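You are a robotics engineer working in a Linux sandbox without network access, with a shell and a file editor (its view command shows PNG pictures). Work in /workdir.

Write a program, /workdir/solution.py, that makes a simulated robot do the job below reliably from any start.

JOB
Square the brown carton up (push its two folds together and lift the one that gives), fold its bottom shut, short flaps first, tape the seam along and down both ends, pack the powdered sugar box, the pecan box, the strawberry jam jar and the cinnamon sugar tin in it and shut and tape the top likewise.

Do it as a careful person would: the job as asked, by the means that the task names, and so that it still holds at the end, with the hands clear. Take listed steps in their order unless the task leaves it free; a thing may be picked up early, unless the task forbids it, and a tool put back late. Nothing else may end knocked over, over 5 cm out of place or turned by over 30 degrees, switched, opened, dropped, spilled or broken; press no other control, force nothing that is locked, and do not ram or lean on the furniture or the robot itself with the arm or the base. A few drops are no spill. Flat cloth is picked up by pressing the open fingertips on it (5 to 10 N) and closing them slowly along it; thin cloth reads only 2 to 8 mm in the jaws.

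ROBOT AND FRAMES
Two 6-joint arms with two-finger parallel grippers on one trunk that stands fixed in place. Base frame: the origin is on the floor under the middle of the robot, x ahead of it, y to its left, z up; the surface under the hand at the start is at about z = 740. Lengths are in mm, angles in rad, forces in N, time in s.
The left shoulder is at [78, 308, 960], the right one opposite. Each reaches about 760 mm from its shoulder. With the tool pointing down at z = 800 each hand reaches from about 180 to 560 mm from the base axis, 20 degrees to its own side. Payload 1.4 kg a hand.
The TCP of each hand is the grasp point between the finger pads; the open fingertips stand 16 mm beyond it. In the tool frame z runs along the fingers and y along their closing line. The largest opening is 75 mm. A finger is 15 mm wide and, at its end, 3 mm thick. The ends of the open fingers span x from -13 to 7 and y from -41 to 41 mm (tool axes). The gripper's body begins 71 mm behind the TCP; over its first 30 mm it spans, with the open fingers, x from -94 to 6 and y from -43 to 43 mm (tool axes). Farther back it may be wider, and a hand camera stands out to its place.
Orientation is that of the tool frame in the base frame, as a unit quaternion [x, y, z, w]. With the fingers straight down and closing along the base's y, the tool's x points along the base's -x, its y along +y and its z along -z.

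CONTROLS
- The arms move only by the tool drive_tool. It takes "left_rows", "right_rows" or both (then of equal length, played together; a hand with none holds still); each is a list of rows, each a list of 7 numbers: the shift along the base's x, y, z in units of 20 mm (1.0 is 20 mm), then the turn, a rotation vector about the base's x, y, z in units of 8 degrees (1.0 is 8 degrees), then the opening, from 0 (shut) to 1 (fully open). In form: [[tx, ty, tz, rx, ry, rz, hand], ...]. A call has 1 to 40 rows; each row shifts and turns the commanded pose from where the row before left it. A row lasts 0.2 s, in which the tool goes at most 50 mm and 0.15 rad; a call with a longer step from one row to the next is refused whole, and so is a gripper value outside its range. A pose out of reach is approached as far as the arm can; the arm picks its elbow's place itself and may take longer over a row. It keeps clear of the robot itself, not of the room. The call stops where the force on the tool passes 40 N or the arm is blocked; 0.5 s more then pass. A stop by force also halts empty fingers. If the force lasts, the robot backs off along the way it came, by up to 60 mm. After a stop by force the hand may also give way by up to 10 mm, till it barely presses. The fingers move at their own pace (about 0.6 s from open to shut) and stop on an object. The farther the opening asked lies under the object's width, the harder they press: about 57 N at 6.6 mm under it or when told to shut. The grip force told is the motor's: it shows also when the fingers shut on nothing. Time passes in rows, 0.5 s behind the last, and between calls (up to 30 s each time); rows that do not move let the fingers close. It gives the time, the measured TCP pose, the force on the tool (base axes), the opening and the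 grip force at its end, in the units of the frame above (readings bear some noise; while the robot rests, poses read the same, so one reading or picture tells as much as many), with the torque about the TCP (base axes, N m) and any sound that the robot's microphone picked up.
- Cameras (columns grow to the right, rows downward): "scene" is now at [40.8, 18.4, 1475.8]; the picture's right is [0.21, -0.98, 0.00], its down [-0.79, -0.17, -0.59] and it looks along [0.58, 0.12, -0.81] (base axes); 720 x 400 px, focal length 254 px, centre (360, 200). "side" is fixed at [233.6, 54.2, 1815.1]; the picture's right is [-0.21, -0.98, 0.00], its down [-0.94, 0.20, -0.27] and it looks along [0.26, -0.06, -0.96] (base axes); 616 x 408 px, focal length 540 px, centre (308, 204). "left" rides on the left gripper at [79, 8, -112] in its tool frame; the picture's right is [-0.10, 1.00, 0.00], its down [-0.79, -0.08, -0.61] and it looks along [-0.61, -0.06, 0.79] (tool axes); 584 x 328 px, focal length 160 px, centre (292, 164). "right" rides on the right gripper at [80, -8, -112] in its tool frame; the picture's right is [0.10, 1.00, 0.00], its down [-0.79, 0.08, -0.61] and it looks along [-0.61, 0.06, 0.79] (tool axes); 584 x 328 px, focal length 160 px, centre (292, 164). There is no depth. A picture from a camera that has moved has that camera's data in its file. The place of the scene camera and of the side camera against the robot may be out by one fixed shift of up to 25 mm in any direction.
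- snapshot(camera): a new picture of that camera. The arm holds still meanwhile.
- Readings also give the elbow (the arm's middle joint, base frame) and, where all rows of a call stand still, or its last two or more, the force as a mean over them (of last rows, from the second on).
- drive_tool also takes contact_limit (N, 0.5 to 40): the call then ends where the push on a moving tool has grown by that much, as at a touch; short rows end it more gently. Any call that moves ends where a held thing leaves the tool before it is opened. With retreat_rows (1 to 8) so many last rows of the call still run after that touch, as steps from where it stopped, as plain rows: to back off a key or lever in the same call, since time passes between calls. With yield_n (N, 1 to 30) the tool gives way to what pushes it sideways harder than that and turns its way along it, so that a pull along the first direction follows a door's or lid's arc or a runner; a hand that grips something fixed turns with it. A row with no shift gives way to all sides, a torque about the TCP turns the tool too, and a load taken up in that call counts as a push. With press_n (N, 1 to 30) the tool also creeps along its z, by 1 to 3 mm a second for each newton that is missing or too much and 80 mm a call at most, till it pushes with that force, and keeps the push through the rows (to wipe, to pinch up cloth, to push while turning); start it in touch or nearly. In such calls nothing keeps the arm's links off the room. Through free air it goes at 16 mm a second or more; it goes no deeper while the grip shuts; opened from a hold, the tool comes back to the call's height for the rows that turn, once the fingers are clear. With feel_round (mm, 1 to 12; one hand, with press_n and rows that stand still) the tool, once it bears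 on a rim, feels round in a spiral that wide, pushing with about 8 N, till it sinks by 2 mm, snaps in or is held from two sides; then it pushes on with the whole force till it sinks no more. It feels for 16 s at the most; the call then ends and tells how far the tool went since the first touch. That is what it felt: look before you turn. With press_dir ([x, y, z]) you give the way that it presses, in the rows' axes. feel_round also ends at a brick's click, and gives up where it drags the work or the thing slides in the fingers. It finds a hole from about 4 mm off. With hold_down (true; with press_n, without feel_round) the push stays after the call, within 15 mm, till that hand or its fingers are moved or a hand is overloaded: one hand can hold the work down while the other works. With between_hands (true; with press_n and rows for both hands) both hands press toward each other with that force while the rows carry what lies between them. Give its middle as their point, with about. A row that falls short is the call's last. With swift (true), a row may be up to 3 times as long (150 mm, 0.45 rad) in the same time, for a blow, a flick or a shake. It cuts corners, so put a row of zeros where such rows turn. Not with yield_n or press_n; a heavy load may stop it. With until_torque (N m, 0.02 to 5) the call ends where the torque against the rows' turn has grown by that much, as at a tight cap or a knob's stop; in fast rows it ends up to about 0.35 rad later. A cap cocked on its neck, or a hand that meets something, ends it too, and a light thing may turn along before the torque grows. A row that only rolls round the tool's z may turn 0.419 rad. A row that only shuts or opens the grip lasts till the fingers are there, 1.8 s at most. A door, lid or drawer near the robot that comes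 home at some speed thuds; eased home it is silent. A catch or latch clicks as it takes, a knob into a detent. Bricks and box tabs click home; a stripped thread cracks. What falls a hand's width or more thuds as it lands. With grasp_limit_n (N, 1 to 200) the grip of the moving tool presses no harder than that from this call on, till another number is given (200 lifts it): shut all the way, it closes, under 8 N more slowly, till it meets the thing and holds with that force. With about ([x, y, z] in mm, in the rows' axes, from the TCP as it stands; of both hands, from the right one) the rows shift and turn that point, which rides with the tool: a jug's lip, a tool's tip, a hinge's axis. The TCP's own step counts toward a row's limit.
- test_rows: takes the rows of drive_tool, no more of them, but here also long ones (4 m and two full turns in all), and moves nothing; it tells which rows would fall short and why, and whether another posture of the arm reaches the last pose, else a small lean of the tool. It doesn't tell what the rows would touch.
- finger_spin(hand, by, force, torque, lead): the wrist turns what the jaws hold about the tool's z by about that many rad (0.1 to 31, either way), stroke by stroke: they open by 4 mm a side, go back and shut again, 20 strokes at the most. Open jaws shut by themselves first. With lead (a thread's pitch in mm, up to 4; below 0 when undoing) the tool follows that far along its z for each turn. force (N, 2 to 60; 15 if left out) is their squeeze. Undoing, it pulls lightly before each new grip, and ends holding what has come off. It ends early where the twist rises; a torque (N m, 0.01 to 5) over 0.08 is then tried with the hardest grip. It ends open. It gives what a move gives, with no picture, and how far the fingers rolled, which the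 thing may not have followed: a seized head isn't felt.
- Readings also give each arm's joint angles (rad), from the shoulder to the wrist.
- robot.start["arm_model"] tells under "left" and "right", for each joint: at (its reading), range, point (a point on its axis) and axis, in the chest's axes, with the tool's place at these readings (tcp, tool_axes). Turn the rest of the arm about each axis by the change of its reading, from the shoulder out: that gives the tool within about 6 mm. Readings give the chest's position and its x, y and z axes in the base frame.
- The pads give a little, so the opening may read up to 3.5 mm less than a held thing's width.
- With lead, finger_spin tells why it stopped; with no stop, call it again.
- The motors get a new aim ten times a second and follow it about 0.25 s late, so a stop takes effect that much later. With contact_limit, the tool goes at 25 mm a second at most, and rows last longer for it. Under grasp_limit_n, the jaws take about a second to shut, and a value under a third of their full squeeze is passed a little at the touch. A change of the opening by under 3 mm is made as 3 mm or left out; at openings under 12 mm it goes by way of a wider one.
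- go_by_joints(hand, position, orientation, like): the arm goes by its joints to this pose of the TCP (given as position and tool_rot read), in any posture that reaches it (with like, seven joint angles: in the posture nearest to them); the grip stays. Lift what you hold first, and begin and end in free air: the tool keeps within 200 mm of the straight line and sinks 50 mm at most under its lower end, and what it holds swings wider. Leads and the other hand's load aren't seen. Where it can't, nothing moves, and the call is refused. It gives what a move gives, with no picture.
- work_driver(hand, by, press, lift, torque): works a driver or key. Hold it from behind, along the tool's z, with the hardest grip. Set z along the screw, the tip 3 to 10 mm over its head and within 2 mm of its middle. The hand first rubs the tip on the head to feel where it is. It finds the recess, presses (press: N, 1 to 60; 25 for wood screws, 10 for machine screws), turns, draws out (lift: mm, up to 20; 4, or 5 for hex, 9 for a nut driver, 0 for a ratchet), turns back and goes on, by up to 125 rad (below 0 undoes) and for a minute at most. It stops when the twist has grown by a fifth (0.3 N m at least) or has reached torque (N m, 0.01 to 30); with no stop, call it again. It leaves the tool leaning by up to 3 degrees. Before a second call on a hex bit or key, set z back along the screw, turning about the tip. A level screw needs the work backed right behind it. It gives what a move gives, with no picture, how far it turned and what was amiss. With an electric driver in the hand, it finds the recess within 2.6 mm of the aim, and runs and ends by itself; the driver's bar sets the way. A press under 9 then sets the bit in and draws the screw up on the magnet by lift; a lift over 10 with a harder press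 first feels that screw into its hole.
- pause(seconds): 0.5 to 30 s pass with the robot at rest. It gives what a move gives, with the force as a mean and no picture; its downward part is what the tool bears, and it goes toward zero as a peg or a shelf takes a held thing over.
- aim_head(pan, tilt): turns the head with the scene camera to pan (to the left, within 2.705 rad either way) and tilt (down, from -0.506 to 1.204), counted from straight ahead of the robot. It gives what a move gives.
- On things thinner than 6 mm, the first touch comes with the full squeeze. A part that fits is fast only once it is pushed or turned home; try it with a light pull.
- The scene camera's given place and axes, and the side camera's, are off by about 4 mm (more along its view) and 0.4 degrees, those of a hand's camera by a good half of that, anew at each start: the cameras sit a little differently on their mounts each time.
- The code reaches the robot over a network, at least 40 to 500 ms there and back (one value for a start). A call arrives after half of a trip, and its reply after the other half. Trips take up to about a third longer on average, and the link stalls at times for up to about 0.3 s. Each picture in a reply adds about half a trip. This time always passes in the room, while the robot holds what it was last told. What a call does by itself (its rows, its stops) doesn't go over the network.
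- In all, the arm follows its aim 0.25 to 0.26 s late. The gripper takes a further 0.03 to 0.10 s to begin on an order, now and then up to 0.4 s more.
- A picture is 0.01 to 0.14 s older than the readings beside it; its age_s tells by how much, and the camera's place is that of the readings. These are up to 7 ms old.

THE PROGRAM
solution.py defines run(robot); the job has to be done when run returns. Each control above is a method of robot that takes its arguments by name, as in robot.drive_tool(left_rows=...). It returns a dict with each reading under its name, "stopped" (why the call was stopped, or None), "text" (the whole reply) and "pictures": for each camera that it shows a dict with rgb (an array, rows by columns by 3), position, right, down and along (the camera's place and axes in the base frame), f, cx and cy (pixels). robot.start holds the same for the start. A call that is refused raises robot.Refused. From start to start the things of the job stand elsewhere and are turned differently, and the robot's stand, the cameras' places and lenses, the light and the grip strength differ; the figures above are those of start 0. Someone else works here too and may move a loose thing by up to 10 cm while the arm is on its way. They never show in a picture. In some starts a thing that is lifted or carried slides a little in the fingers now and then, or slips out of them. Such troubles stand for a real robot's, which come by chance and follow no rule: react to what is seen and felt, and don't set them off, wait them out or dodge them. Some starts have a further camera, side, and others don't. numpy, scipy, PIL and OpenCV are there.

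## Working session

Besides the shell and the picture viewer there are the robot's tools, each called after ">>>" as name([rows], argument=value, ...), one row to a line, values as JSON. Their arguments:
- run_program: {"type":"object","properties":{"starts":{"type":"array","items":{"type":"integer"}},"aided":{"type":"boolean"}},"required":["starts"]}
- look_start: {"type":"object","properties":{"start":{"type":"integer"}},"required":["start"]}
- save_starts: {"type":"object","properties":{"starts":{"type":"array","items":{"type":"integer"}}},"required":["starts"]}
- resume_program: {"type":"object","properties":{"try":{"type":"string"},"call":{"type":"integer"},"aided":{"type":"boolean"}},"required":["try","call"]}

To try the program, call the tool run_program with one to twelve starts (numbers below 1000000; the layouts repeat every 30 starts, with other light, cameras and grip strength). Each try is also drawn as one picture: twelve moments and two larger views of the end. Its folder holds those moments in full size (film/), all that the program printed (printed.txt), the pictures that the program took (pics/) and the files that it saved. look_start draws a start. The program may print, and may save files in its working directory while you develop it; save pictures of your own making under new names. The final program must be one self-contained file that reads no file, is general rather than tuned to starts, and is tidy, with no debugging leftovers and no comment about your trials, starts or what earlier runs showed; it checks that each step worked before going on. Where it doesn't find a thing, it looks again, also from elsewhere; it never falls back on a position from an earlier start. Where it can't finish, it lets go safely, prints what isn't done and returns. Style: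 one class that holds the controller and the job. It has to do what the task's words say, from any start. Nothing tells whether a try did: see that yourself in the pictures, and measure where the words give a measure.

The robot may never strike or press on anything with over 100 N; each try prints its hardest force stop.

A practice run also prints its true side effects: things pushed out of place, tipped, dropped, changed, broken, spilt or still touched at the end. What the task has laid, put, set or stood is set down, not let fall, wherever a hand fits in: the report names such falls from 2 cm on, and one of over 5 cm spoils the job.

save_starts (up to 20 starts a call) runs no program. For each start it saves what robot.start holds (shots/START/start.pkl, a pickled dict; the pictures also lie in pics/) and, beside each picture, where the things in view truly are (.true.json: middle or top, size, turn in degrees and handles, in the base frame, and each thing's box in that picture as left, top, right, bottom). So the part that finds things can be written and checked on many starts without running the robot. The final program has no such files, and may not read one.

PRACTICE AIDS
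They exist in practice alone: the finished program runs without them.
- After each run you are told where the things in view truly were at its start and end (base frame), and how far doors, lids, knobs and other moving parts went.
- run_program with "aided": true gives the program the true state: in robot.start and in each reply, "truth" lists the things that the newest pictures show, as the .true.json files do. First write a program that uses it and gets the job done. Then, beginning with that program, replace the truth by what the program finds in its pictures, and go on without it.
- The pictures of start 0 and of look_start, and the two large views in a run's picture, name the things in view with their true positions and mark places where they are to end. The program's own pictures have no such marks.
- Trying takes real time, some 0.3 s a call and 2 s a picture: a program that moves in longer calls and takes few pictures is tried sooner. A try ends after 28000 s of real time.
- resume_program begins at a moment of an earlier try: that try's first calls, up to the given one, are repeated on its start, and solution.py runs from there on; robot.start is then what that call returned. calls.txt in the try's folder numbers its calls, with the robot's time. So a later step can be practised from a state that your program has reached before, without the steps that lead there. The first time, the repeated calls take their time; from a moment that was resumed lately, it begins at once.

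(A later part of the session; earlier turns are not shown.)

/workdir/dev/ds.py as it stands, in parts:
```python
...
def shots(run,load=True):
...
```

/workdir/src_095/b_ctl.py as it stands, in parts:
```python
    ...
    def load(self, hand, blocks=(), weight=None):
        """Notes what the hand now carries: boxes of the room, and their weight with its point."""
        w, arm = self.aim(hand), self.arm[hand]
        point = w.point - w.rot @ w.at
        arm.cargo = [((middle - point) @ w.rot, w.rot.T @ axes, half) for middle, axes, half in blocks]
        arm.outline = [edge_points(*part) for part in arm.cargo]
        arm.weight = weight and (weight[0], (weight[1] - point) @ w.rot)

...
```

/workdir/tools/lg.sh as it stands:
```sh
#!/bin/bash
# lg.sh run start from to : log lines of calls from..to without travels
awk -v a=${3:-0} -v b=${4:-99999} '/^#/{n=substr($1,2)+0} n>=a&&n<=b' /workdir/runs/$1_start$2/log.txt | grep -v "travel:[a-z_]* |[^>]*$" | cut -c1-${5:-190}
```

```bash
cd /workdir; cat src/c_see.py
```

```text
    # ------------------------------------------------------------------ fitting shapes to pictures

    def picture(self, camera, cargo=True):
        """Takes a picture, with the camera's true pose and what the arms and their cargo hide."""
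        shot = self.call('snapshot', camera=camera)['pictures'][camera]
        u, _, vt = np.linalg.svd(np.column_stack([shot['right'], shot['down'], shot['along']]))
        light = np.log(cv2.GaussianBlur(np.float32(shot['rgb']), (0, 0), .7) + DARK)
        view = Record(name=camera, place=vec(*shot['position']), axes=u @ vt, f=shot['f'], light=light,
                      centre=vec(shot['cx'], shot['cy']) - .5, fields={}, free=np.ones(light.shape[:2], np.float32),
                      arms=np.vstack([box_plates(*part) for hand in HANDS if hand != camera
                                      for part in self.arm_blocks(hand)]))
        if camera == 'scene':
            view.place, view.axes = view.place + self.scene_error[:3], turned(self.scene_error[3:]) @ view.axes
            view.pivot = view.place
            return view
        (read, read_rot), (point, rot) = self.reading(camera), self.pose(camera)
        view.place, view.axes = point + rot @ read_rot.T @ (view.place - read), rot @ read_rot.T @ view.axes
        view.pivot, half = self.where(camera), self.width(camera) / 2
        finger = np.array([(7, -1, 18), (-13, 4, 18), (7, 4, 18), (7, 24, -62), (7, -1, -62), (-80, -1, -62)])
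        finger = finger + (0, half, 0)
        body = [*product((6, -80), (-45, 45), (-64, -90)), (-11, -30, -150), (-11, 30, -150)]
        for corners in (finger, finger * (1, -1, 1), np.array(body), *self.arm[camera].outline * cargo):
            cv2.fillConvexPoly(view.free, cv2.convexHull(np.int32(self.project(view, point + corners @ rot.T))), 0)
        view.free = cv2.erode(view.free, np.ones((7, 7)))
        return view

    def arm_blocks(self, hand):
        places = self.forward(hand, self.joints(hand))[2]
        upper = block(places[1], frame(places[2] - places[1], vec(.01, 1, .02)), (-45, -45, 0), (45, 45, 300))
        return self.hand_blocks(hand, way(*self.pose(hand), grip=self.width(hand)), cargo=False) + [upper]

    @staticmethod
    def project(view, points):
        local = (points - view.place) @ view.axes
        return local[..., :2] / np.maximum(local[..., 2:], 5) * view.f + view.centre

    @staticmethod
    def rays(view, pixels):
        return np.column_stack([(pixels - view.centre) / view.f, np.ones(len(pixels))]) @ view.axes.T

    @staticmethod
    def read(image, pixels):
        return map_coordinates(image, [pixels[..., 1], pixels[..., 0]], order=1, mode='nearest')

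    @staticmethod
    def peek(view, image, pixels, layer=0):
        """The image's nearest pixels: rougher than `read`, and faster."""
        high, wide = view.free.shape
        columns, rows = (np.clip(pixels[..., k] + .5, 0, size - 1).astype(np.int32) for k, size in ((0, wide), (1, high)))
        return image.ravel()[(layer * high + rows) * wide + columns]

    def shows(self, view, points):
        """Which points are in the picture and not hidden by an arm."""
        pixels, depth = self.project(view, points), (points - view.place) @ view.axes[:, 2]
        return ((depth > 25) & (np.abs(pixels - view.centre) < view.centre - 3).all(1) & (self.peek(view, view.free, pixels) > 0)
                & (first_hit(view.arms, view.place, self.rays(view, pixels))[0] > depth))

    @staticmethod
    def edge_field(view, tint, blur):
        """The sharp edges in a tint, one layer for each direction, the layers set one below the other."""
        if (tint, 0) not in view.fields:
            blends = np.float32([TINTS[name] for name in tint.split()])
            image, layers = cv2.transform(view.light, blends), []
            fine, broad = ([cv2.Sobel(soft, -1, *order) / 8 for order in ((1, 0), (0, 1))]
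                           for soft in (image, cv2.GaussianBlur(image, (0, 0), 3)))
            y, x = np.mgrid[-4:5, -4:5]
            for a in np.arange(DIRECTIONS) * 180 / DIRECTIONS:
                line = np.exp(-((x * cos(a) + y * sin(a)) / .6) ** 2 - ((y * cos(a) - x * sin(a)) / 3.6) ** 2)
                slope = cv2.filter2D(cv2.addWeighted(fine[0], cos(a), fine[1], sin(a), 0), -1, line / line.sum())
                sharp = np.abs(slope) - np.abs(cv2.addWeighted(broad[0], cos(a), broad[1], sin(a), 0)) * 1.2
                layers.append(reduce(np.maximum, cv2.split(sharp), 0) ** 2)
            layers = np.array(layers)
            layers /= cv2.dilate(layers.max(0), np.ones((3, 3))) + FAINT ** 2
            if tint == BROWN:
                layers *= cv2.dilate(cv2.erode(np.clip(image[..., 1] * 14 - .8, 0, 1), np.ones((3, 3))), np.ones((7, 7)))
            view.fields[tint, 0] = layers.reshape(-1, layers.shape[2])
        if (tint, blur) not in view.fields:
            soft = cv2.GaussianBlur(view.fields[tint, 0], (0, 0), blur).reshape(DIRECTIONS, *view.free.shape)
            soft = np.minimum(1, (soft - soft.mean(0)) * (.9 + 1.6 * blur))
            soft[:, [0, -1]] = soft[:, :, [0, -1]] = 0
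            view.fields[tint, blur] = soft.reshape(-1, soft.shape[2])
        return view.fields[tint, blur]

    def contours(self, view, plates, hidden=True):
        """Points on the plates' rims that should show as edges, a few pixels apart."""
        nearest = max(40, np.linalg.norm(plates[:, 0] - view.place, axis=1).min())
        apart = min(3.5 if view.name == 'scene' else 7, np.abs(plates[:, 1:3]).max() * view.f / nearest / 4)
        spacing, marks = max(4, .8 * apart * nearest / view.f), []
        for k, plate in enumerate(plates):
            if plate[3, 0]:
                marks += [(k, 1, cos(a), sin(a), 0, -sin(a), cos(a)) for a in range(0, 360, 6)]
            for side, sign in () if plate[3, 0] else product((1, 2), (1, -1)):
                count = max(1, round(2 * np.linalg.norm(plate[side]) / spacing))
                marks += [(k, 1, u, sign, 0, 1, 0) if side == 1 else (k, 1, sign, u, 0, 0, 1)
                          for u in (2 * np.arange(count) + 1) / count - 1]
        marks = np.array(marks)
        index, mix = marks[:, 0].astype(int), marks[:, 1:4]
        points, run = (np.einsum('nk,nkd->nd', part, plates[index, :3]) for part in (mix, marks[:, 4:]))
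        pixels, depth = self.project(view, points), (points - view.place) @ view.axes[:, 2]
        tangent = self.project(view, points + run / np.linalg.norm(run, axis=1)[:, None]) - pixels
        stretch = np.linalg.norm(tangent, axis=1)
        normal = tangent[:, ::-1] * (1, -1) / (stretch[:, None] + 1e-9)
        aside = np.maximum(1.2, 2.5 * view.f / np.maximum(depth, 25))[:, None] * normal
        (far_a, hit_a), (far_b, hit_b) = (first_hit(plates, view.place, self.rays(view, pixels + sign * aside))
                                          for sign in (1, -1))
        facing = np.cross(plates[:, 1], plates[:, 2])
        facing /= np.linalg.norm(facing, axis=1)[:, None]
        rim = (far_a > 1e5) != (far_b > 1e5)
        jump = np.abs(((plates[hit_a, 0] - plates[hit_b, 0]) * facing[hit_a]).sum(1))
        crease = (np.abs((facing[hit_a] * facing[hit_b]).sum(1)) < .8) & (far_a + far_b > 2 * depth - 1)
        real = (np.maximum(far_a, far_b) > 1e5) | crease | ((jump > 6) & (np.abs(far_a - far_b) > 9 + .01 * depth))
        real |= plates[index, 3, 1] > 0
        real &= first_hit(plates * vec(1, .99, .99, 1)[:, None], view.place, self.rays(view, pixels))[0] > depth - 3
        real &= (stretch * depth > .25 * view.f) & (self.shows(view, points) if hidden else True)
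        kept = np.flatnonzero(real)[np.argsort(~rim[real], kind='stable')]
        kept = kept[np.unique(np.floor(pixels[kept] / apart) @ (1, 1e5), return_index=True)[1]]
        normal = (normal * np.where(far_a > far_b, 1, -1)[:, None])[kept]
        return Record(index=index[kept], mix=mix[kept], points=points[kept], pixels=pixels[kept], normal=normal,
                      rim=rim[kept], layer=np.int32(np.round(np.arctan2(*normal.T[::-1]) / np.pi * DIRECTIONS)) % DIRECTIONS)

    def match(self, view, tint, blur, pixels, layer):
        """How well each point lies on an edge that runs its way, up to 1."""
        return self.peek(view, self.edge_field(view, tint, blur), pixels, layer)

    def fit(self, view, build, start, doubt, tint):
        """Moves the parameters of a shape, within their covariance, till its edges lie on the picture's.

        Tells the parameters and their new covariance, how many points should show, the share of
        these that do, and a score to compare fits by.
        """
        root, count, random = np.linalg.cholesky(doubt), len(start), np.random.default_rng(0)

        def linear(change):
            marks = self.contours(view, build(start + root @ change))
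            nudged = [self.project(view, np.einsum('nk,nkd->nd', marks.mix,
                                                   build(start + root @ (change + step))[marks.index, :3]))
                      for step in np.eye(count) / 20]
            return marks, (np.array(nudged) - marks.pixels) * 20

        def search(base, crowd, blurs):
            """Breeds the changes that match best, from blurred edges to sharp ones; the best comes first."""
            for blur in blurs:
                mixes = random.integers(50, size=(3, 500))
                pixels = marks.pixels + np.tensordot(crowd - base, slopes, 1)
                worth = self.match(view, tint, blur, pixels, marks.layer).sum(1) * .4 - (crowd ** 2).sum(1) / 2
                best = crowd[np.argsort(-worth)[:50]]
                crowd = np.vstack([best, best[mixes[0]] + .45 * (best[mixes[1]] - best[mixes[2]])])
            return crowd

        change = np.zeros(count)
        marks, slopes = linear(change)
        if len(marks.index) < 8:
            return Record(values=start, doubt=doubt, points=0, share=0., score=0.)
        _, sway, modes = np.linalg.svd((slopes * marks.normal).sum(2).T / math.sqrt(len(marks.index)), full_matrices=False)
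        modes = modes[:max(1, (sway > .4).sum())]
        crowd = random.normal(size=(1200, len(modes))) * random.uniform(.4, 1.5, (1200, 1)) @ modes
        if sway[0] > 6 and view.name in HANDS:
            crowd = search(change, np.vstack([crowd, -crowd]), (8, 8, 4, 4))
            change = crowd[0]
            marks, slopes = linear(change)
        change = search(change, crowd, (4, 4, 2, 2, 2, 1, 1) if sway[0] > 3 else (2, 2, 1, 1, 1))[0]
        for reach in (2.5, 1.7, 1.2):
            marks, slopes = linear(change)
            across, offsets = (slopes * marks.normal).sum(2).T, np.arange(-6, 6.1, .5)
            probes = marks.pixels[:, None] + offsets[:, None] * marks.normal[:, None]
            probes[..., 1] += marks.layer[:, None] * len(view.free)
            profile = self.read(self.edge_field(view, tint, 0), probes)
            base = change
            for _ in range(3):
                miss = offsets - (across @ (change - base))[:, None]
                pull = profile * np.exp(-(miss / reach) ** 2 / 2)
                support = pull.sum(1)
                weight = (.8 if view.name == 'scene' else .25) * support / (support + 1)
                knowledge = across.T @ (across * weight[:, None]) + np.eye(count)
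                error = (pull * miss).sum(1) / (support + 1e-9)
                change = change + np.linalg.solve(knowledge, 1.4 * across.T @ (weight * error) - change)
        found = (profile * np.exp(-(miss / 2) ** 2 / 2)).max(1)
        return Record(values=start + root @ change, doubt=root @ np.linalg.inv(knowledge) @ root.T, points=len(found),
                      share=found.sum() / max(1, len(found)), score=(found - .45).sum() - change @ change / 2)

    def scan(self, view, build, tint, middle, reach, heading, period):
        """The best few (x, y, yaw) near a place where a shape's outline stands out in its tint."""
        scale = view.f / max(60, (middle - view.place) @ view.axes[:, 2])
        radius = np.linalg.norm(self.contours(view, build(vec(*middle[:2], 0)), False).points - middle, axis=1).max()
        step = np.clip(radius / 16, 1.4 / scale, 4.5 / scale)
        turns = heading + period * np.linspace(-.5, .5, 1 + int(period * radius / step / 80), endpoint=False)
        shifts = np.array(list(product(np.arange(-reach, reach + 1, step), repeat=2))) @ np.eye(2, 3)
        image, scores = view.light @ np.float32(TINTS[tint]), []
        for yaw in turns:
            marks = self.contours(view, build(vec(*middle[:2], yaw)), False)
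            rim = np.flatnonzero(marks.rim)[::1 + marks.rim.sum() // 50]
            pixels, aside = self.project(view, marks.points[rim] + shifts[:, None]), marks.normal[rim] * step * scale
            contrast = self.peek(view, image, pixels - aside) - self.peek(view, image, pixels + aside)
            scores.append((np.tanh(contrast / .1) * self.peek(view, view.free, pixels)).mean(1))
        scores, found = np.array(scores), []
        for _ in range(3):
            turn, k = np.unravel_index(scores.argmax(), scores.shape)
            found.append(Record(values=vec(*(middle + shifts[k])[:2], turns[turn]), score=scores.max()))
            near = np.abs(wrap(turns - turns[turn], period or 360)) < 20
            scores[np.ix_(near, np.linalg.norm(shifts - shifts[k], axis=1) < 30)] = -1
        return found

    def link(self, view, count):
        """How so many values of a shape and a camera's pose follow from these values and all the errors."""
        link = np.eye(count + 6, count + 30)
        if view.name in HANDS:
            own = 6 + 6 * HANDS.index(view.name)
            places, axes = self.forward(view.name, self.joints(view.name))[2:]
            link[count:, count:] = np.eye(6, 30, 12 + own)
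            link[count:, count + own:count + own + 6] = np.hstack([np.radians(np.cross(axes, view.pivot - places)), axes]).T
        return link

    def measure(self, views, build, start, spread, tint):
        """Fits a shape to several pictures, and learns from them how far off the cameras and hands are.

        A Kalman filter's state holds the shape's values, the scene camera's error, each arm's joint
        offsets and each hand's passing error. Where a fit is poor, that arm's offsets are doubted anew.
        """
        def fit_within(doubt):
            prior = link @ doubt @ link.T + np.eye(n + 6) * 1e-6
            fit = self.fit(view, lambda v: shifted(build(v[:n]), view.pivot, -v[n:]), link @ state, prior, tint)
            return changed(fit, prior=prior, whole=doubt, good=fit.share > .5 and fit.points > 14)

        n, hands = len(start), [view.name for view in views if view.name in HANDS]
        state, fits = np.concatenate([start, np.zeros(30)]), {}
        doubt = block_diag(np.diag(np.square(spread)), self.doubt * bool(hands), np.diag(np.tile(HAND_DOUBT, 2) ** 2))
        for view in views:
            link, anew = self.link(view, n), np.zeros(n + 30)
            anew[n + 6:n + 18] = np.square(JOINT_DOUBT * 2) * np.repeat([view.name == hand for hand in HANDS], 6)
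            fit = fit_within(doubt + np.diag(anew) / 200)
            if fit.share < .56 and anew.any():
                other = fit_within(doubt + np.diag(anew))
                fit = other if other.share > fit.share + .1 and other.points > 30 else fit
            fits[view.name] = fit
            if fit.good:
                rot = turned(fit.values[-3:])
                view.place = view.pivot + rot @ (view.place - view.pivot) + fit.values[n:-3]
                view.axes = rot @ view.axes
                gain = fit.whole @ link.T @ np.linalg.inv(fit.prior)
                state = state + gain @ (fit.values - link @ state)
                doubt = fit.whole - gain @ (fit.prior - fit.doubt) @ gain.T
        if hands:
            self.doubt = doubt[n:n + 18, n:n + 18]
            self.scene_error = self.scene_error + state[n:n + 6]
            for k, arm in enumerate(self.arm.values()):
                offset = state[n + 6 + 6 * k:n + 12 + 6 * k]
                arm.offset, arm.q = arm.offset + offset, arm.q + offset
                arm.bias = arm.bias + state[n + 18 + 6 * k:n + 21 + 6 * k]
        return state[:n], fits
```

```bash
cd /workdir; grep -n "TROUBLE\|^== " runs/095_start37/log.txt | cut -c1-120 | tr '\n' ';' | cut -c1-3000; echo; tools/lg.sh 095 37 285 350 170 | grep -v "choose_" | tail -42
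```

```text
1:== find the things 0 (call 0);5:== measure the hands 0 (call 5);11:== lay the tape gun ready 0 (call 17);24:== square the carton up 0 (call 35);75:== stand the carton up 0 (call 76);88:== fold the short bottom flaps 0 (call 97);98:== fold the short bottom flaps 1 (call 114);108:== fold the long bottom flaps 0 (call 127);165:== tape the bottom 0 (call 207);195:== tape the bottom 1 (call 249);259:!! TROUBLE stopped in row 24 (right hand): the held thing left the tool; the commanded pose is now the measured one;262:== find the carton again 0 (call 347);266:== tape the bottom 2 (call 349);271:== turn the carton over 0 (call 352);284:== pack the things 0 (call 373);297:== pack the things 1 (call 395);313:== pack the things 2 (call 418);326:== pack the things 3 (call 438);336:!! TROUBLE the right hand has lost what it held;338:== find the carton again 1 (call 452);342:== pack the things 4 (call 454);358:== pack the things 5 (call 482);371:== pack the things 6 (call 503);387:== pack the things 7 (call 531);409:== pack the things 8 (call 575);425:== fold the short top flaps 0 (call 599);435:== fold the short top flaps 1 (call 614);445:== fold the long top flaps 0 (call 629);477:!! TROUBLE the tape gun is not where it was;480:== find the carton again 2 (call 677);482:== lay the tape gun ready 1 (call 678);

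  #308 look_at tape  r80/71 d(0,0,-1) (0,1,1)
#309 take_gun:9 r(372,-175,30) e(-1,0,1) F(0,0,1) w75 | c 433,-224,126 yaw -58 th 88 
#310 take_gun:12 r(375,-175,30) e(3,-1,1) F(0,0,1) w22 | c 433,-224,126 yaw -58 th 88 
#311 take_gun:19 r(360,-175,-21) e(2,2,4) F(0,-1,0) w22 R(422,3,-23) | c 433,-224,126 yaw -58 th 88 
  #313 hold (-2,-2,-2) (0,-1,-1)
  #319 look s60 l78 r(147,1,-11)d(5,1,5) l(-146,-7,159)d(-2,-6,2) R(138,0,-5) err(1,-2,0,-1) 
#321 roll_end:4 l(-111,1,158) e(0,1,1) F(1,0,0) w0 r(123,1,-14) e(2,1,0) F(0,0,0) w22 R(115,1,-11) | c 433,-224,126 yaw -58 th 88 
  #322 look s55 r(123,0,-15)d(0,-1,-1) R(115,1,-11) err(0,-2,0,0) 
#323 roll_end:5 l(-108,2,152) e(-4,2,-4) F(2,0,-1) w0 r(126,2,-15) e(11,2,-1) F(-1,0,0) w22 R(114,2,-10) | c 435,-226,126 yaw -58 th 88 
#324 roll_end:6 l(-107,1,155) e(-3,1,-2) F(8,0,-1) w0 r(117,1,-15) e(2,1,-1) F(-6,0,0) w22 R(115,-2,-12) | c 435,-226,126 yaw -58 th 88   >>heard: rip
  #325 look s55 r(117,-2,-13)d(3,-2,2) R(115,-2,-12) err(1,-2,0,0) 
#326 roll_end:8 r(121,2,-28) e(6,1,2) F(-7,1,-3) w22 R(113,0,-27) | c 438,-226,126 yaw -57 th 88   >>heard: rip
  #327 look s57 r(119,-1,-29)d(-1,0,-1) R(113,0,-27) err(1,-2,0,0) 
#328 roll_end:9 r(118,0,-49) e(4,-3,-3) F(-6,1,-2) w22 R(115,4,-47) | c 438,-227,127 yaw -57 th 88   >>heard: rip
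#329 roll_end:10 l(-119,1,156) e(0,1,-1) F(1,0,-1) w0 r(134,5,-38) e(-1,3,2) F(0,0,-1) w22 R(119,9,-35) | c 441,-229,126 yaw -57 th 88 
#330 roll_end:11 l(-165,0,156) e(-1,0,-1) F(1,0,0) w0 r(125,5,63) e(0,3,3) F(0,0,-1) w22 R(110,6,65) | c 441,-229,126 yaw -57 th 88   >>heard: snap
  #331 look s58 R(112,4,65) err(1,-2,-1,-1) 
   tape scene {} .
  #332 hold (-2,-2,-1) (0,0,-2)
  #334 look s60 r(91,4,32)d(-4,4,-2) R(82,2,37) err(1,-2,-1,-1) 
#336 roll_seam:6 r(94,-1,3) e(-1,-5,-8) F(0,0,-6) w22 R(87,-1,9) | c 441,-229,126 yaw -57 th 88   >>heard: rip
  #337 look s60 r(94,1,4)d(0,1,0) R(87,-1,9) err(1,-2,-1,-1) 
#338 roll_seam:9 r(27,-2,5) e(-13,-5,-6) F(-1,0,-6) w22 R(19,-4,10) | c 441,-229,126 yaw -57 th 88   >>heard: rip, rip
  #339 look s56 r(25,-2,4)d(-1,0,-1) R(19,-4,10) err(2,-2,-1,-2) 
#340 roll_seam:10 r(-26,-2,5) e(-11,-6,-6) F(0,0,-6) w22 R(-32,-3,9) | c 441,-229,126 yaw -57 th 88   >>heard: rip, rip
#341 roll_seam:11 r(123,3,61) e(-2,2,1) F(0,-1,0) w22 R(114,2,68) | c 441,-229,126 yaw -57 th 88   >>heard: snap
  #342 look s58 R(114,2,68) err(2,-2,0,-1) 
   tape scene {} ##
#343 travel:set_gun l(-170,2,156) e(-2,1,0) F(4,0,-3) w0 r(302,-110,108) e(-43,77,135) F(15,-10,1) w0 | c 441,-229,126 yaw -57 th 88   >>heard: thud  >>stopped in row 24 
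!! TROUBLE stopped in row 24 (right hand): the held thing left the tool; the commanded pose is now the measured one
#344 let_go:withdraw r(284,-170,380) e(3,0,1) F(0,0,0) w0 | c 441,-229,126 yaw -57 th 88 
#345 let_go:withdraw l(-258,3,215) e(0,0,2) F(0,0,0) w0 | c 441,-229,126 yaw -57 th 88 
== find the carton again 0 (call 347)
  #348 look s62 err(2,-2,0,-1) n=84/90 f=91/90
  #348 find s tape  False 
  #349 find r tape  False 
== tape the bottom 2 (call 349)
  #352 look s59 r77 r(199,57,162)d(1,3,1) err(2,-2,0,-1) 
   tape scene {} ############
   tape scene {'end': -1} ###
   tape right {'end': 1} ###
== turn the carton over 0 (call 352)
```

```bash
cd /workdir; cat src/g_flip.py src/h_pack.py
```

```text
    # ------------------------------------------------------------------ turning the carton over

    def on_ends(self, y, z, out=0., squeeze=0.):
        """A corner of a fingertip of each hand on the carton's end walls, so that it can swing between them."""
        rot = frame(self.along(-.46, .66, -.6), self.along(.15, -.67, -.74))
        finger = -np.sign(rot[:, 1] @ self.along(1, 0, 0)) * (OPEN / 2 + 3)
        return dict(
            left=way(self.at(-104 - out, y, z), self.tool(8, 56, 90), (-9, 0, 16), 0, self.along(squeeze, 0, 0)),
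            right=way(self.at(104 + out, y, z), rot, (-9, finger, 16), OPEN, self.along(-squeeze, 0, 0)))

    def between(self, pace, *stages):
        self.go(pace, **{hand: [stage[hand] for stage in stages] for hand in HANDS})

    def on_walls(self, foot, facing, half, out=0., squeeze=0.):
        """A fingertip of each hand on opposite walls; the right one's wall looks toward `facing`."""
        swing, z = .32 * (facing - self.spot.yaw), self.carton.hinge - 20
        left, right = (foot + rot_z(facing) @ p for p in (vec(-half - out, -42, z), vec(half + out, 0, z - 8)))
        line, heading = unit(right - left) * squeeze, self.spot.yaw + swing
        return dict(left=way(left, tool(heading, 53 + z / 7.5, heading + 180), TIP, 0, line),
                    right=way(right, tool(heading + 135, 33, heading - 45), TIP, 0, -line))

    def bring_to_spot(self, quarters):
        """Slides the shut carton onto the work spot between two fingertips, with a quarter turn or none."""
        carton, spot = self.carton, self.spot
        facing = spot.yaw - 90 * quarters + wrap(carton.yaw - spot.yaw, 90)
        half = 104 if abs(wrap(facing - carton.yaw, 180)) < 45 else 74
        self.line_up(**self.on_walls(carton.foot, facing, half, 26))
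        carton = self.carton
        facing += wrap(carton.yaw - facing, 90)
        self.between(5, self.on_walls(carton.foot, facing, half))
        self.go(rows=4, **self.on_walls(carton.foot, facing, half, squeeze=4))
        self.between(7, *(self.on_walls(carton.foot + (spot.foot - carton.foot) * u, facing + (spot.yaw - facing) * u,
                                        half, squeeze=4) for u in np.linspace(0, 1, 2 + 6 * quarters)[1:]))
        self.carton = changed(carton, foot=spot.foot, yaw=carton.yaw + spot.yaw - facing)
        foot, facing = spot.foot, spot.yaw
        for _ in range(2):
            self.look()
            shift, turn = spot.foot - self.carton.foot, wrap(spot.yaw - self.carton.yaw, 90)
            if 1 < np.linalg.norm(shift) / 14 + abs(turn) / 4 < 8:
                foot, facing = foot + shift, facing + 1.2 * turn
                self.between(4, self.on_walls(foot, facing, half, squeeze=4))
                self.carton = changed(self.carton, foot=spot.foot, yaw=self.carton.yaw + turn)
        self.let_go(left=rot_z(spot.yaw) @ vec(-40, 0, 10), right=rot_z(spot.yaw) @ vec(35, -35, 50))
        self.look()

    def centre_shut(self):
        """Brings the shut carton back to the work spot, lengthwise, if it has strayed."""
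        for _ in range(4):
            self.carton.yaw = self.spot.yaw + wrap(self.carton.yaw - self.spot.yaw, 180)
            if not self.astray(20, 6):
                return
            self.bring_to_spot(int(abs(self.carton.yaw - self.spot.yaw) > 45))
        raise Trouble('the carton does not come to the work spot')

    def take_ends(self, y, z):
        for hand, w in self.on_ends(y - 15, z + 45, 45).items():
            self.travel(hand, w)
        self.between(15, self.on_ends(y, z, 25))
        self.line_up(**self.on_ends(y, z, 25))
        self.between(5, self.on_ends(y, z))
        self.go(rows=6, **self.on_ends(y, z, squeeze=4.5))

    def leave_ends(self, y, z):
        self.go(rows=4, **self.on_ends(y, z))
        self.between(8, self.on_ends(y, z, 22), self.on_ends(-40, max(130, z), 35))
        self.park(*HANDS)

    def centre_open(self):
        """Slides the open carton back to the work spot if it has strayed."""
        for _ in range(2):
            if self.astray(20, 6):
                self.take_ends(0, self.carton.hinge - 30)
                self.carton = changed(self.carton, foot=self.spot.foot, yaw=self.spot.yaw)
                self.between(4, self.on_ends(0, self.carton.hinge - 30, squeeze=4.5))
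                self.leave_ends(0, self.carton.hinge - 30)
                self.look()

    def turn_over(self):
        """Lifts the carton below its middle, so that it swings over, and rolls it down on its edge."""
        if not self.carton.hinge:
            return self.stand_up()
        self.centre_shut()
        self.take_ends(-22, 84)
        self.between(6, self.on_ends(-70, 158, squeeze=4.5))
        for stop in ((-66, 135), (-40, 130), (-10, 119), (22, 98)):
            self.between(4, self.on_ends(*stop, squeeze=4.5))
        self.carton = changed(self.carton, hinge=HINGE_UPRIGHT, flaps=STRAIGHT, under=SHUT, taped=False)
        self.leave_ends(22, 98)
        self.look(anyhow=True)

    # ------------------------------------------------------------------ packing

    @staticmethod
    def on_thing(thing, rot, up=0.):
        """The open fingertips round the top of a thing, or so far over it."""
        beyond = rot[:, 2] * (14, 14, 0) * bool(thing.disc)
        return way(thing.foot + beyond + UP * (thing.size[2] - 11 + up), rot, TIP, min(OPEN, thing.size[0] + 22), ZERO)

    def choose_take(self, thing, blocks):
        """The right hand on a thing, tilted as it has to be inside the carton."""
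        inward = atan2(*(self.arm['right'].base - thing.foot)[1::-1])
        cameras = [inward + by for by in (80, -80, 100, -100, 50, -50)] if thing.disc else [thing.yaw + 90, thing.yaw - 90]
        options = ((None, [self.on_thing(thing, tool(camera, 14, camera), up) for up in (0, 60)]) for camera in cameras)
        return self.choose('right', options, blocks, bare=0, enough=10)

    def relay_places(self, thing, blocks):
        """The thing as it would stand at free places on the table or the tray, with the right hand's rate there."""
        tray, places = self.thing_block(self.tray), []
        others = [part for part in blocks[1:] if not np.allclose(part[0], tray[0])]
        grid = product(np.arange(self.edge + 40, 480, 14), range(-130, 101, 14))
        for x, y in sorted(grid, key=lambda place: math.dist(place, (375, -20))):
            inside = np.abs((vec(x, y, 0) - tray[0]) @ tray[1])[:2].max() < 100
            for yaw in (0,) if thing.disc else range(0, 180, 20):
                there = changed(thing, foot=vec(x, y, TABLE + 4 * inside), yaw=yaw)
                rim = there.foot + UP * 3 + thing.size * np.array([(a, b, 0) for a in (-.5, 0, .5) for b in (-.5, 0, .5)]) @ rot_z(yaw).T
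                free = 90 - np.abs((rim - tray[0]) @ tray[1]).max() if inside else self.gaps(rim, [tray]).min() - 10
                if min(free, self.gaps(rim, others).min() - 12, rim[:, 0].min() - self.edge - 15) > 0:
                    places.append((self.choose_take(there, blocks)[0], there))
            if sum(worth >= 10 for worth, _ in places) > 40:
                break
        return sorted(places, key=lambda place: -min(10, place[0]))[:60]

    def choose_relay(self, thing, blocks):
        """The left hand's grasp of a thing, as upright as can be, and where it sets it for the right one."""
        outward = atan2(*(thing.foot - self.arm['left'].base)[1::-1])
        cameras = [outward + by for by in (180, 150, -150, 120, -120)] if thing.disc else [thing.yaw + 90, thing.yaw - 90]
        places, best = self.relay_places(thing, blocks), (-1e9, None, None)
        for tilt, square in ((0, 1), (12, 1), (22, 1), (12, 0), (30, 1), (38, 1), (22, 0), (46, 1), (54, 1), (30, 0)):
            for camera in cameras:
                rot = tool(camera + 180 * (cos(camera - outward) < 0) if square else outward, tilt, camera)
                grasp = self.rate('left', [self.on_thing(thing, rot, up) for up in (0, 60)], blocks, 0, best[0])
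                for (taken, there), half in product(places, range(0, 360, 40 if thing.disc else 180)):
                    if min(grasp, taken) > best[0] and best[0] < 10:
                        there = changed(there, yaw=there.yaw + half)
                        ways = [self.on_thing(there, self.set_down(rot, there.yaw - thing.yaw), up) for up in (0, 60)]
                        worth = min(grasp, taken, self.rate('left', ways, blocks, 0, best[0]))
                        best = max(best, (worth, rot, there), key=lambda option: option[0])
        return best

    @staticmethod
    def set_down(rot, turn):
        """A grasp's axes, turned, and tipped so that the thing, which the jaws have aligned, stands level."""
        return rot_z(turn) @ turned(np.cross(rot[:, 1], unit(rot[:, 1] * (1, 1, 0))) * 58) @ rot

    def choose_thing(self, things):
        """The first thing that can well be taken, the hand and its axes for it, and where the left one sets it."""
        best = (-1e9,)
        for thing in things:
            blocks = self.room(but=thing)
            worth, _, ways = self.choose_take(thing, blocks)
            options = [(worth + 3, thing, 'right', ways[0].rot, None)]
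            if worth < 5:
                worth, rot, there = self.choose_relay(thing, blocks)
                options.append((worth, thing, 'left', rot, there))
            best = max(best, *options, key=lambda option: option[0])
            if best[0] >= 8:
                break
        return best[1:]

    def pick(self, thing, hand, rot):
        """Comes down over a thing, looking twice, grips it lightly and lifts it."""
        low = self.on_thing(thing, rot)
        self.travel(hand, moved(low, UP * 60))
        for up, slack in ((60, 35), (22, 14)):
            self.go(8, **{hand: moved(low, UP * up)})
            yaw = thing.yaw
            if self.look_at(thing, hand) > slack:
                raise Trouble(f'the {thing.name} has been moved')
            low = self.on_thing(thing, rot_z(thing.yaw - yaw) @ low.rot)
        self.go(6, **{hand: [moved(low, UP * 20), low]})
        self.settle(hand)
        self.go(rows=7, squeeze=20, **{hand: way(grip=0)})
        if abs(self.width(hand) + 1.5 - thing.size[0]) > 6:
            raise Trouble(f'the fingers have missed the {thing.name}')
        thing.held, thing.grasp = hand, low.rot
        self.load(hand, [self.thing_block(thing)], (1.2, thing.foot))
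        self.go(10, **{hand: moved(low, UP * 60, grip=0)})

    def relay(self, thing):
        """Sets a thing down on the table or the tray."""
        hand, low = thing.held, self.on_thing(thing.relay, self.set_down(thing.grasp, thing.relay.yaw - thing.yaw))
        self.travel(hand, moved(low, UP * 50, grip=0), 25)
        self.go(8, **{hand: moved(low, UP * 14, grip=0)})
        self.settle(hand)
        self.go(3, **{hand: [moved(low, -3 * UP, grip=0), way(force=-2 * UP)]})
        self.load(hand)
        thing.held, thing.foot, thing.yaw = None, thing.relay.foot, thing.relay.yaw
        self.go(rows=4, **{hand: way(grip=low.grip, force=ZERO)})
        self.go(12, **{hand: moved(low, UP * 60)})
        self.park(hand)

    def in_carton(self, thing, high, share, grip=0.):
        """The right fingertips over a thing's place in the carton, gone this share of the way to its row.

        Only the gripper's body enters the carton: its camera and its wrist stay above the flaps.
        """
        x, y, lean, tilt = (40, -25, -4, 12) if thing.disc else (47, 36, 15, 16)
        camera = 90 - 90 * thing.end
        rot = rot_x(lean * share + np.interp(high, (140, 235), (0, 12))) @ tool(camera, tilt, camera)
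        return way(self.at(x * thing.end, y * share, high), rot_z(self.carton.yaw) @ rot, TIP, grip)

    def stow(self, thing):
        """Stands what the right hand holds in its corner of the carton."""
        self.travel('right', self.in_carton(thing, 235, 0), 25)
        self.go(8, right=self.in_carton(thing, 190, 0))
        self.line_up(right=self.in_carton(thing, 190, 0))
        low, loose = 48 if thing.disc else 43, thing.size[0] + 11
        self.go(7, right=[self.in_carton(thing, *stop) for stop in ((180, 0), (115, 0), (85, 1))])
        self.go(4, right=self.in_carton(thing, low + 12, 1))
        self.go(4, right=[self.in_carton(thing, low, 1), way(force=-2.5 * UP)])
        if self.where('right')[2] > TABLE + low + 15:
            raise Trouble(f'the {thing.name} does not come down in the carton')
        self.load('right')
        thing.held, thing.done, thing.foot = None, True, self.where('right') * (1, 1, 0) + UP * (TABLE + 7)
        self.go(rows=4, right=self.in_carton(thing, low, .9, loose))
        self.go(7, right=[moved(self.in_carton(thing, *stop, loose), force=ZERO)
                          for stop in ((70, .85), (110, 0), (215, 0))])

    def pack(self):
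        """Takes a thing one stage on: into the carton, or first within the right hand's reach."""
        thing = next((thing for thing in self.things if thing.held), None)
        if not thing:
            self.centre_open()
            self.park(*HANDS)
            things = next(filter(None, map(self.find_things, self.glances())), None)
            self.face_work()
            if not things:
                raise Trouble('a thing to be packed does not show')
            thing, hand, rot, there = self.choose_thing(things)
            thing.relay = there or changed(thing)
            self.pick(thing, hand, rot)
        if thing.held == 'left':
            self.relay(thing)
        else:
            self.stow(thing)
```

```bash
cd /workdir; ls runs/095_start37 | grep -v state; cat runs/095_start37/printed.txt | head -20 | cut -c1-250; python3 tools/pn.py 2 1 - 095_37#342 095_37#348 095_37#349r 095_37#452; python3 - <<'E'
import pickle
S=pickle.load(open('/workdir/runs/095_start37/shots.pkl','rb'))
last=None
for s in S:
    g=s['truth'].get('red tape gun')
    if g and s['n']>300:
        k=([round(x/5)*5 for x in g['centre']],round(g['yaw']),g.get('foot_top_z'))
        if k!=last and (s['n']>340): print(s['n'],k)
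        last=k
E
sed -n 343p runs/095_start37/calls.txt
```

```text
calls.txt
film
film.png
log.txt
marks.json
pics
printed.txt
shots.pkl
solution.py
Trouble with "tape the bottom": stopped in row 24 (right hand): the held thing left the tool; the commanded pose is now the measured one
Trouble with "pack the things": the right hand has lost what it held
Trouble with "fold the long top flaps": the tape gun is not where it was
fith@0 meha@5 lata@17 sqca@35 stca@76 fosh@97 fosh@114 folo@127 tabo@207 tabo@249! fica@347 tabo@349 tuca@352 path@373 path@395 path@418 path@438! fica@452 path@454 path@482 path@503 path@531 path@575 fosh@599 fosh@614 folo@629! fica@677 lata@678 end
Traceback (most recent call last):
  File "solution.py", line 2200, in look_at
    try: d = super().look_at(thing, hand)
             ~~~~~~~~~~~~~~~^^^^^^^^^^^^^
  File "solution.py", line 1028, in look_at
    self.settle(hand)
    ~~~~~~~~~~~^^^^^^
  File "solution.py", line 453, in settle
    self.play(plan, 2, None)
    ~~~~~~~~~^^^^^^^^^^^^^^^
  File "solution.py", line 432, in play
    raise Trouble(stop.split('(the')[0] or 'a pose is out of reach')
<run_path>.Trouble: a pose is out of reach

During handling of the above exception, another exception occurred:

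342 ([540, -380, 1130], 118, [968.0, 1288.0])
343 698.5 s drive_tool
```

View /workdir/view/a.png

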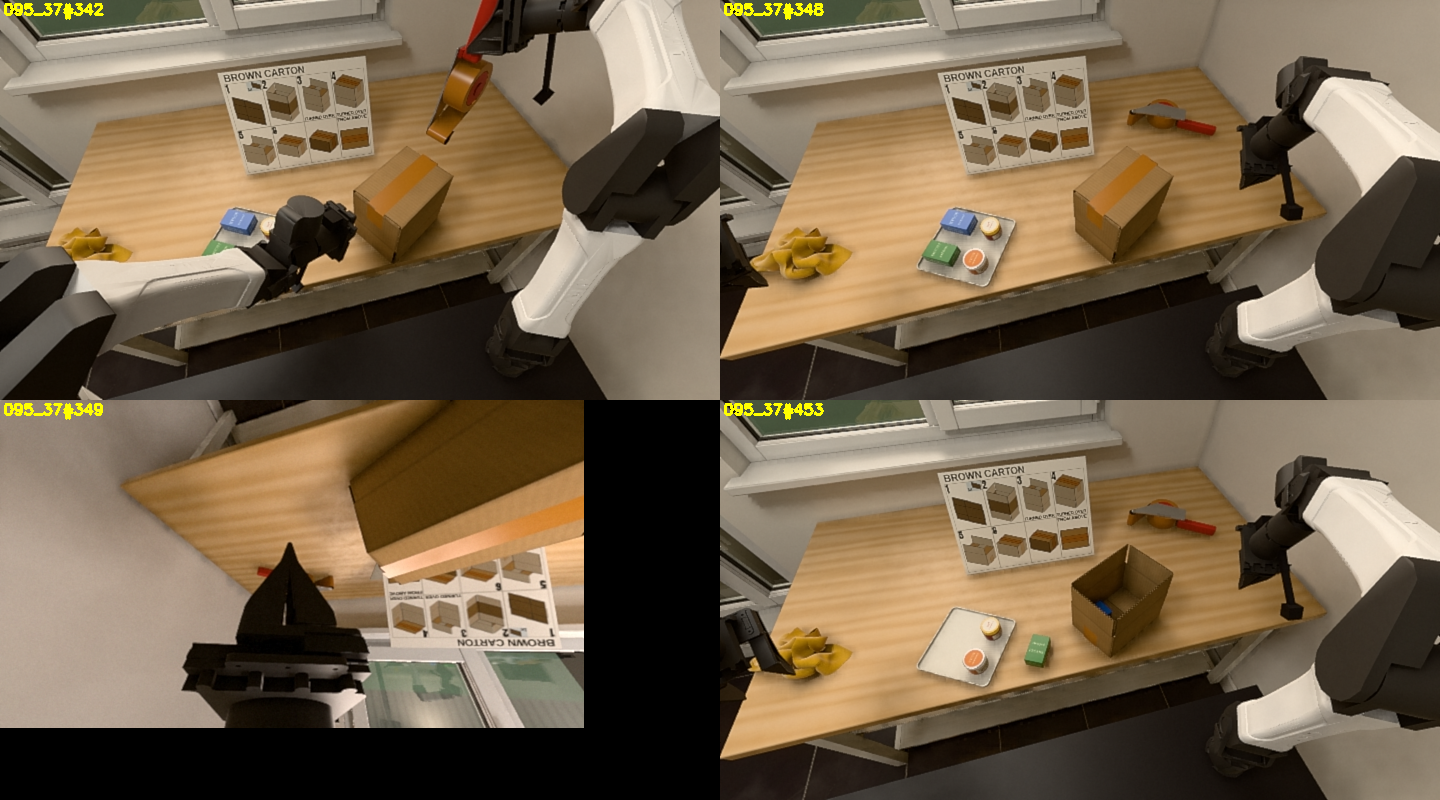

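```bash
cd /workdir; for f in runs/09[0-5]_start*/log.txt; do grep -B1 -H "TROUBLE.*\(left the tool\|has lost\)" $f | grep -v "^--" | grep -v TROUBLE | sed 's/runs.//; s/.log.txt//; s/| c.*>>h/>>h/; s/| c.*>>s/>>s/' | cut -c1-200; done; echo; grep -h "hold (" runs/09[2-5]_start*/log.txt | awk '{print $3,$4}' | sort | uniq -c | sort -k2 | awk '{printf "%s%s ",$2,$3}' | cut -c1-2500
```

```text
092_start33-#286 travel:bring_gun l(-620,239,253) e(-2,0,3) F(0,0,-1) w0 r(152,15,3) e(7,15,17) F(0,-2,-2) w0 R(422,-54,-71) >>heard: thud  >>stopped in row 17 (right hand): the held thing left the to
093_start38-#555 take_gun:19 l(-660,201,260) e(-3,2,10) F(1,2,-6) w0 r(426,-147,-42) e(14,16,-16) F(-7,-4,-3) w0 R(484,23,-148) >>stopped in row 7 (right hand): the held thing left the tool; the comma
093_start44-#569 take_gun:19 l(-631,252,262) e(-3,-2,13) F(1,2,-7) w0 r(291,-193,-67) e(15,14,-41) F(-9,-6,0) w0 R(360,-20,-151) >>stopped in row 6 (right hand): the held thing left the tool; the comm
093_start47-#535 take_gun:19 l(-619,259,261) e(-5,-2,11) F(1,2,-6) w0 r(407,-194,-57) e(16,14,-31) F(-8,-4,-2) w0 R(470,-23,-149) >>stopped in row 6 (right hand): the held thing left the tool; the com
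093_start47-#659 travel:relay l(-205,57,73) e(2,-1,2) F(-1,0,1) w0 r(127,-205,248) e(0,-2,-2) F(-1,0,1) w61 pecan(-212,67,16) h0,32 >>stopped in row 1 (left hand): the held thing left the tool; the co
095_start37-#343 travel:set_gun l(-170,2,156) e(-2,1,0) F(4,0,-3) w0 r(302,-110,108) e(-43,77,135) F(15,-10,1) w0 >>heard: thud  >>stopped in row 24 (right hand): the held thing left the tool; the com
095_start37-#450 pick:17 l(-662,178,250) e(1,-1,0) F(0,0,0) w70 r(-233,62,88) e(0,5,7) F(0,0,-1) w0 pecan(-234,60,16) h0,32 | c 453,-231,58 yaw -62 th 92 
095_start43-#550 pick:17 l(-643,227,249) e(-1,-2,-1) F(0,-1,1) w72 r(-206,51,102) e(1,3,9) F(0,0,-3) w0 jar(-204,61,22) h0,44 | c 439,-229,58 yaw -62 th 93 

(-1,-1,-1)(0,-1,-1) (-1,-1,-1)(0,0,-1) (-1,-1,-1)(1,-2,-2) (-1,-1,-1)(1,0,-1) (-1,-1,-2)(1,1,-2) (-1,-1,0)(0,-2,-1) (-1,-1,0)(1,-1,-1) (-1,-1,1)(0,1,-1) (-1,-1,1)(1,-2,-1) (-1,-1,2)(0,-6,-1) (-1,-2,-1)(0,-4,-2) (-1,-2,-1)(0,1,-2) (-1,-2,-1)(1,-1,-1) (-1,-2,-1)(1,-1,-2) (-1,-2,-1)(1,-2,-1) (-1,-2,-1)(1,-2,-2) (-1,-2,-1)(1,0,-2) (-1,-2,0)(0,-2,-1) (-1,-2,0)(0,-3,-1) (-1,-2,0)(0,-4,-2) (-1,-2,0)(1,-2,-2) (-1,-3,-3)(0,2,-2) (-1,-3,-4)(0,2,-2) (-2,-1,-1)(0,-5,-1) (-2,-1,0)(0,-1,-1) (-2,-1,0)(1,-4,-1) (-2,-2,-1)(0,-4,-2) (-2,-2,-1)(0,0,-2) (-2,-2,-1)(1,0,-2) (-2,-2,-2)(0,-1,-1) (-2,-2,-2)(1,-1,-2) (-2,-2,-3)(0,1,-2) (-2,-2,-3)(1,1,-2) (-2,-2,-4)(0,0,-1) (-2,-2,-4)(1,0,-1) (-2,-2,0)(1,-3,-1) (-2,-2,0)(1,-4,-2) (-2,-3,-1)(0,0,-2) (-2,-3,-3)(0,-1,-2) (-2,-5,-2)(1,-1,-2) (-2,0,-1)(0,-1,0) (-2,0,-1)(0,0,-1) (-2,0,0)(0,-2,-1) (-2,0,1)(0,-2,-1) (-2,0,1)(0,-4,-1) (-3,-2,-1)(0,-5,-2) (-3,-2,-1)(0,0,-1) (-3,-2,-2)(0,-1,-2) (-3,-2,-2)(1,-1,-2) (-3,-2,-3)(0,-1,-2) (-3,-4,0)(1,-2,-2) (-3,0,-1)(0,-1,-1) (-4,-1,-2)(0,-1,-1) (-4,-2,-3)(1,-1,-1) (-4,-2,1)(0,-8,-1) (-5,-2,-4)(1,0,-2) (-5,0,-1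)(1,-2,-1) (-6,-1,-2)(0,-2,-1) (-6,-2,-3)(1,3,-1) (-7,-2,-3)(0,4,-2) (-8,-2,1)(0,-8,-2) (-9,-2,0)(0,-8,-1) (0,-1,-1)(0,-2,-1) (0,-1,0)(1,-1,-1) (0,-1,0)(1,-3,-1) (0,-1,1)(0,-4,-1) (0,-2,-1)(1,-1,-1) (0,-2,-1)(1,-2,-1) (0,-2,-2)(1,-1,-1) (0,-2,0)(0,-4,-2) (0,-2,0)(0,0,-2) (0,-2,0)(1,-1,-1) (0,-2,1)(0,-3,-1) (0,-2,2)(0,-2,-1) (0,-3,-1)(1,1,-2) (0,-3,-5)(0,0,-1) (0,-3,0)(1,0,-3) (0,0,0)(1,-1,-1) (1,-1,0)(0,-1,-1) (1,-1,0)(0,-2,-1) (1,-1,0)(1,-1,-1) (1,-1,1)(0,-2,-1) (1,-1,1)(0,-3,-1) (1,-1,2)(0,-3,-1) (1,-2,-1)(1,-1,-2) (1,-2,-2)(0,-1,-1) (1,-2,-2)(0,-3,-2) (1,-2,0)(0,-3,-2) (1,-2,0)(0,1,-1) (1,-2,1)(0,-4,-1) (1,-2,1)(0,-7,-2) (1,-2,1)(1,-3,-2) (1,-2,2)(1,-5,-2) (1,-3,-7)(0,-2,0) (1,0,-1)(1,-1,-1) (2,-1,-1)(0,-3,-1) (2,-1,0)(0,-2,-1) (2,-1,0)(0,-3,-1) (2,-1,1)(0,-4,-1) (2,-2,-1)(0,-3,-1) (2,-2,-3)(0,-1,-1) (2,-2,0)(0,-3,-1) (2,-2,0)(0,-4,-1) (2,-2,1)(0,-6,-1) (2,-2,2)(0,-2,-1) (2,-2,3)(1,-6,-1) (2,-3,-8)(0,-2,-1) (2,-3,-8)(1,-3,0) (3,-2,-9)(0,-3,-1) (3,-3,-2)(0,-3,-2) (3,-3,-9)(0,-3,-1) (4,-1,4)(1,-6,-2) (4,-1,4)(1,-8,-1) (4,-2,-2)(0,-2,-1) (4,-2,2)(0,-4,-2) (5,0,4)(0,-5,-1) (6,0,3)(0,-7,-1) (7,-1,3)(0,-7,-1) 
```

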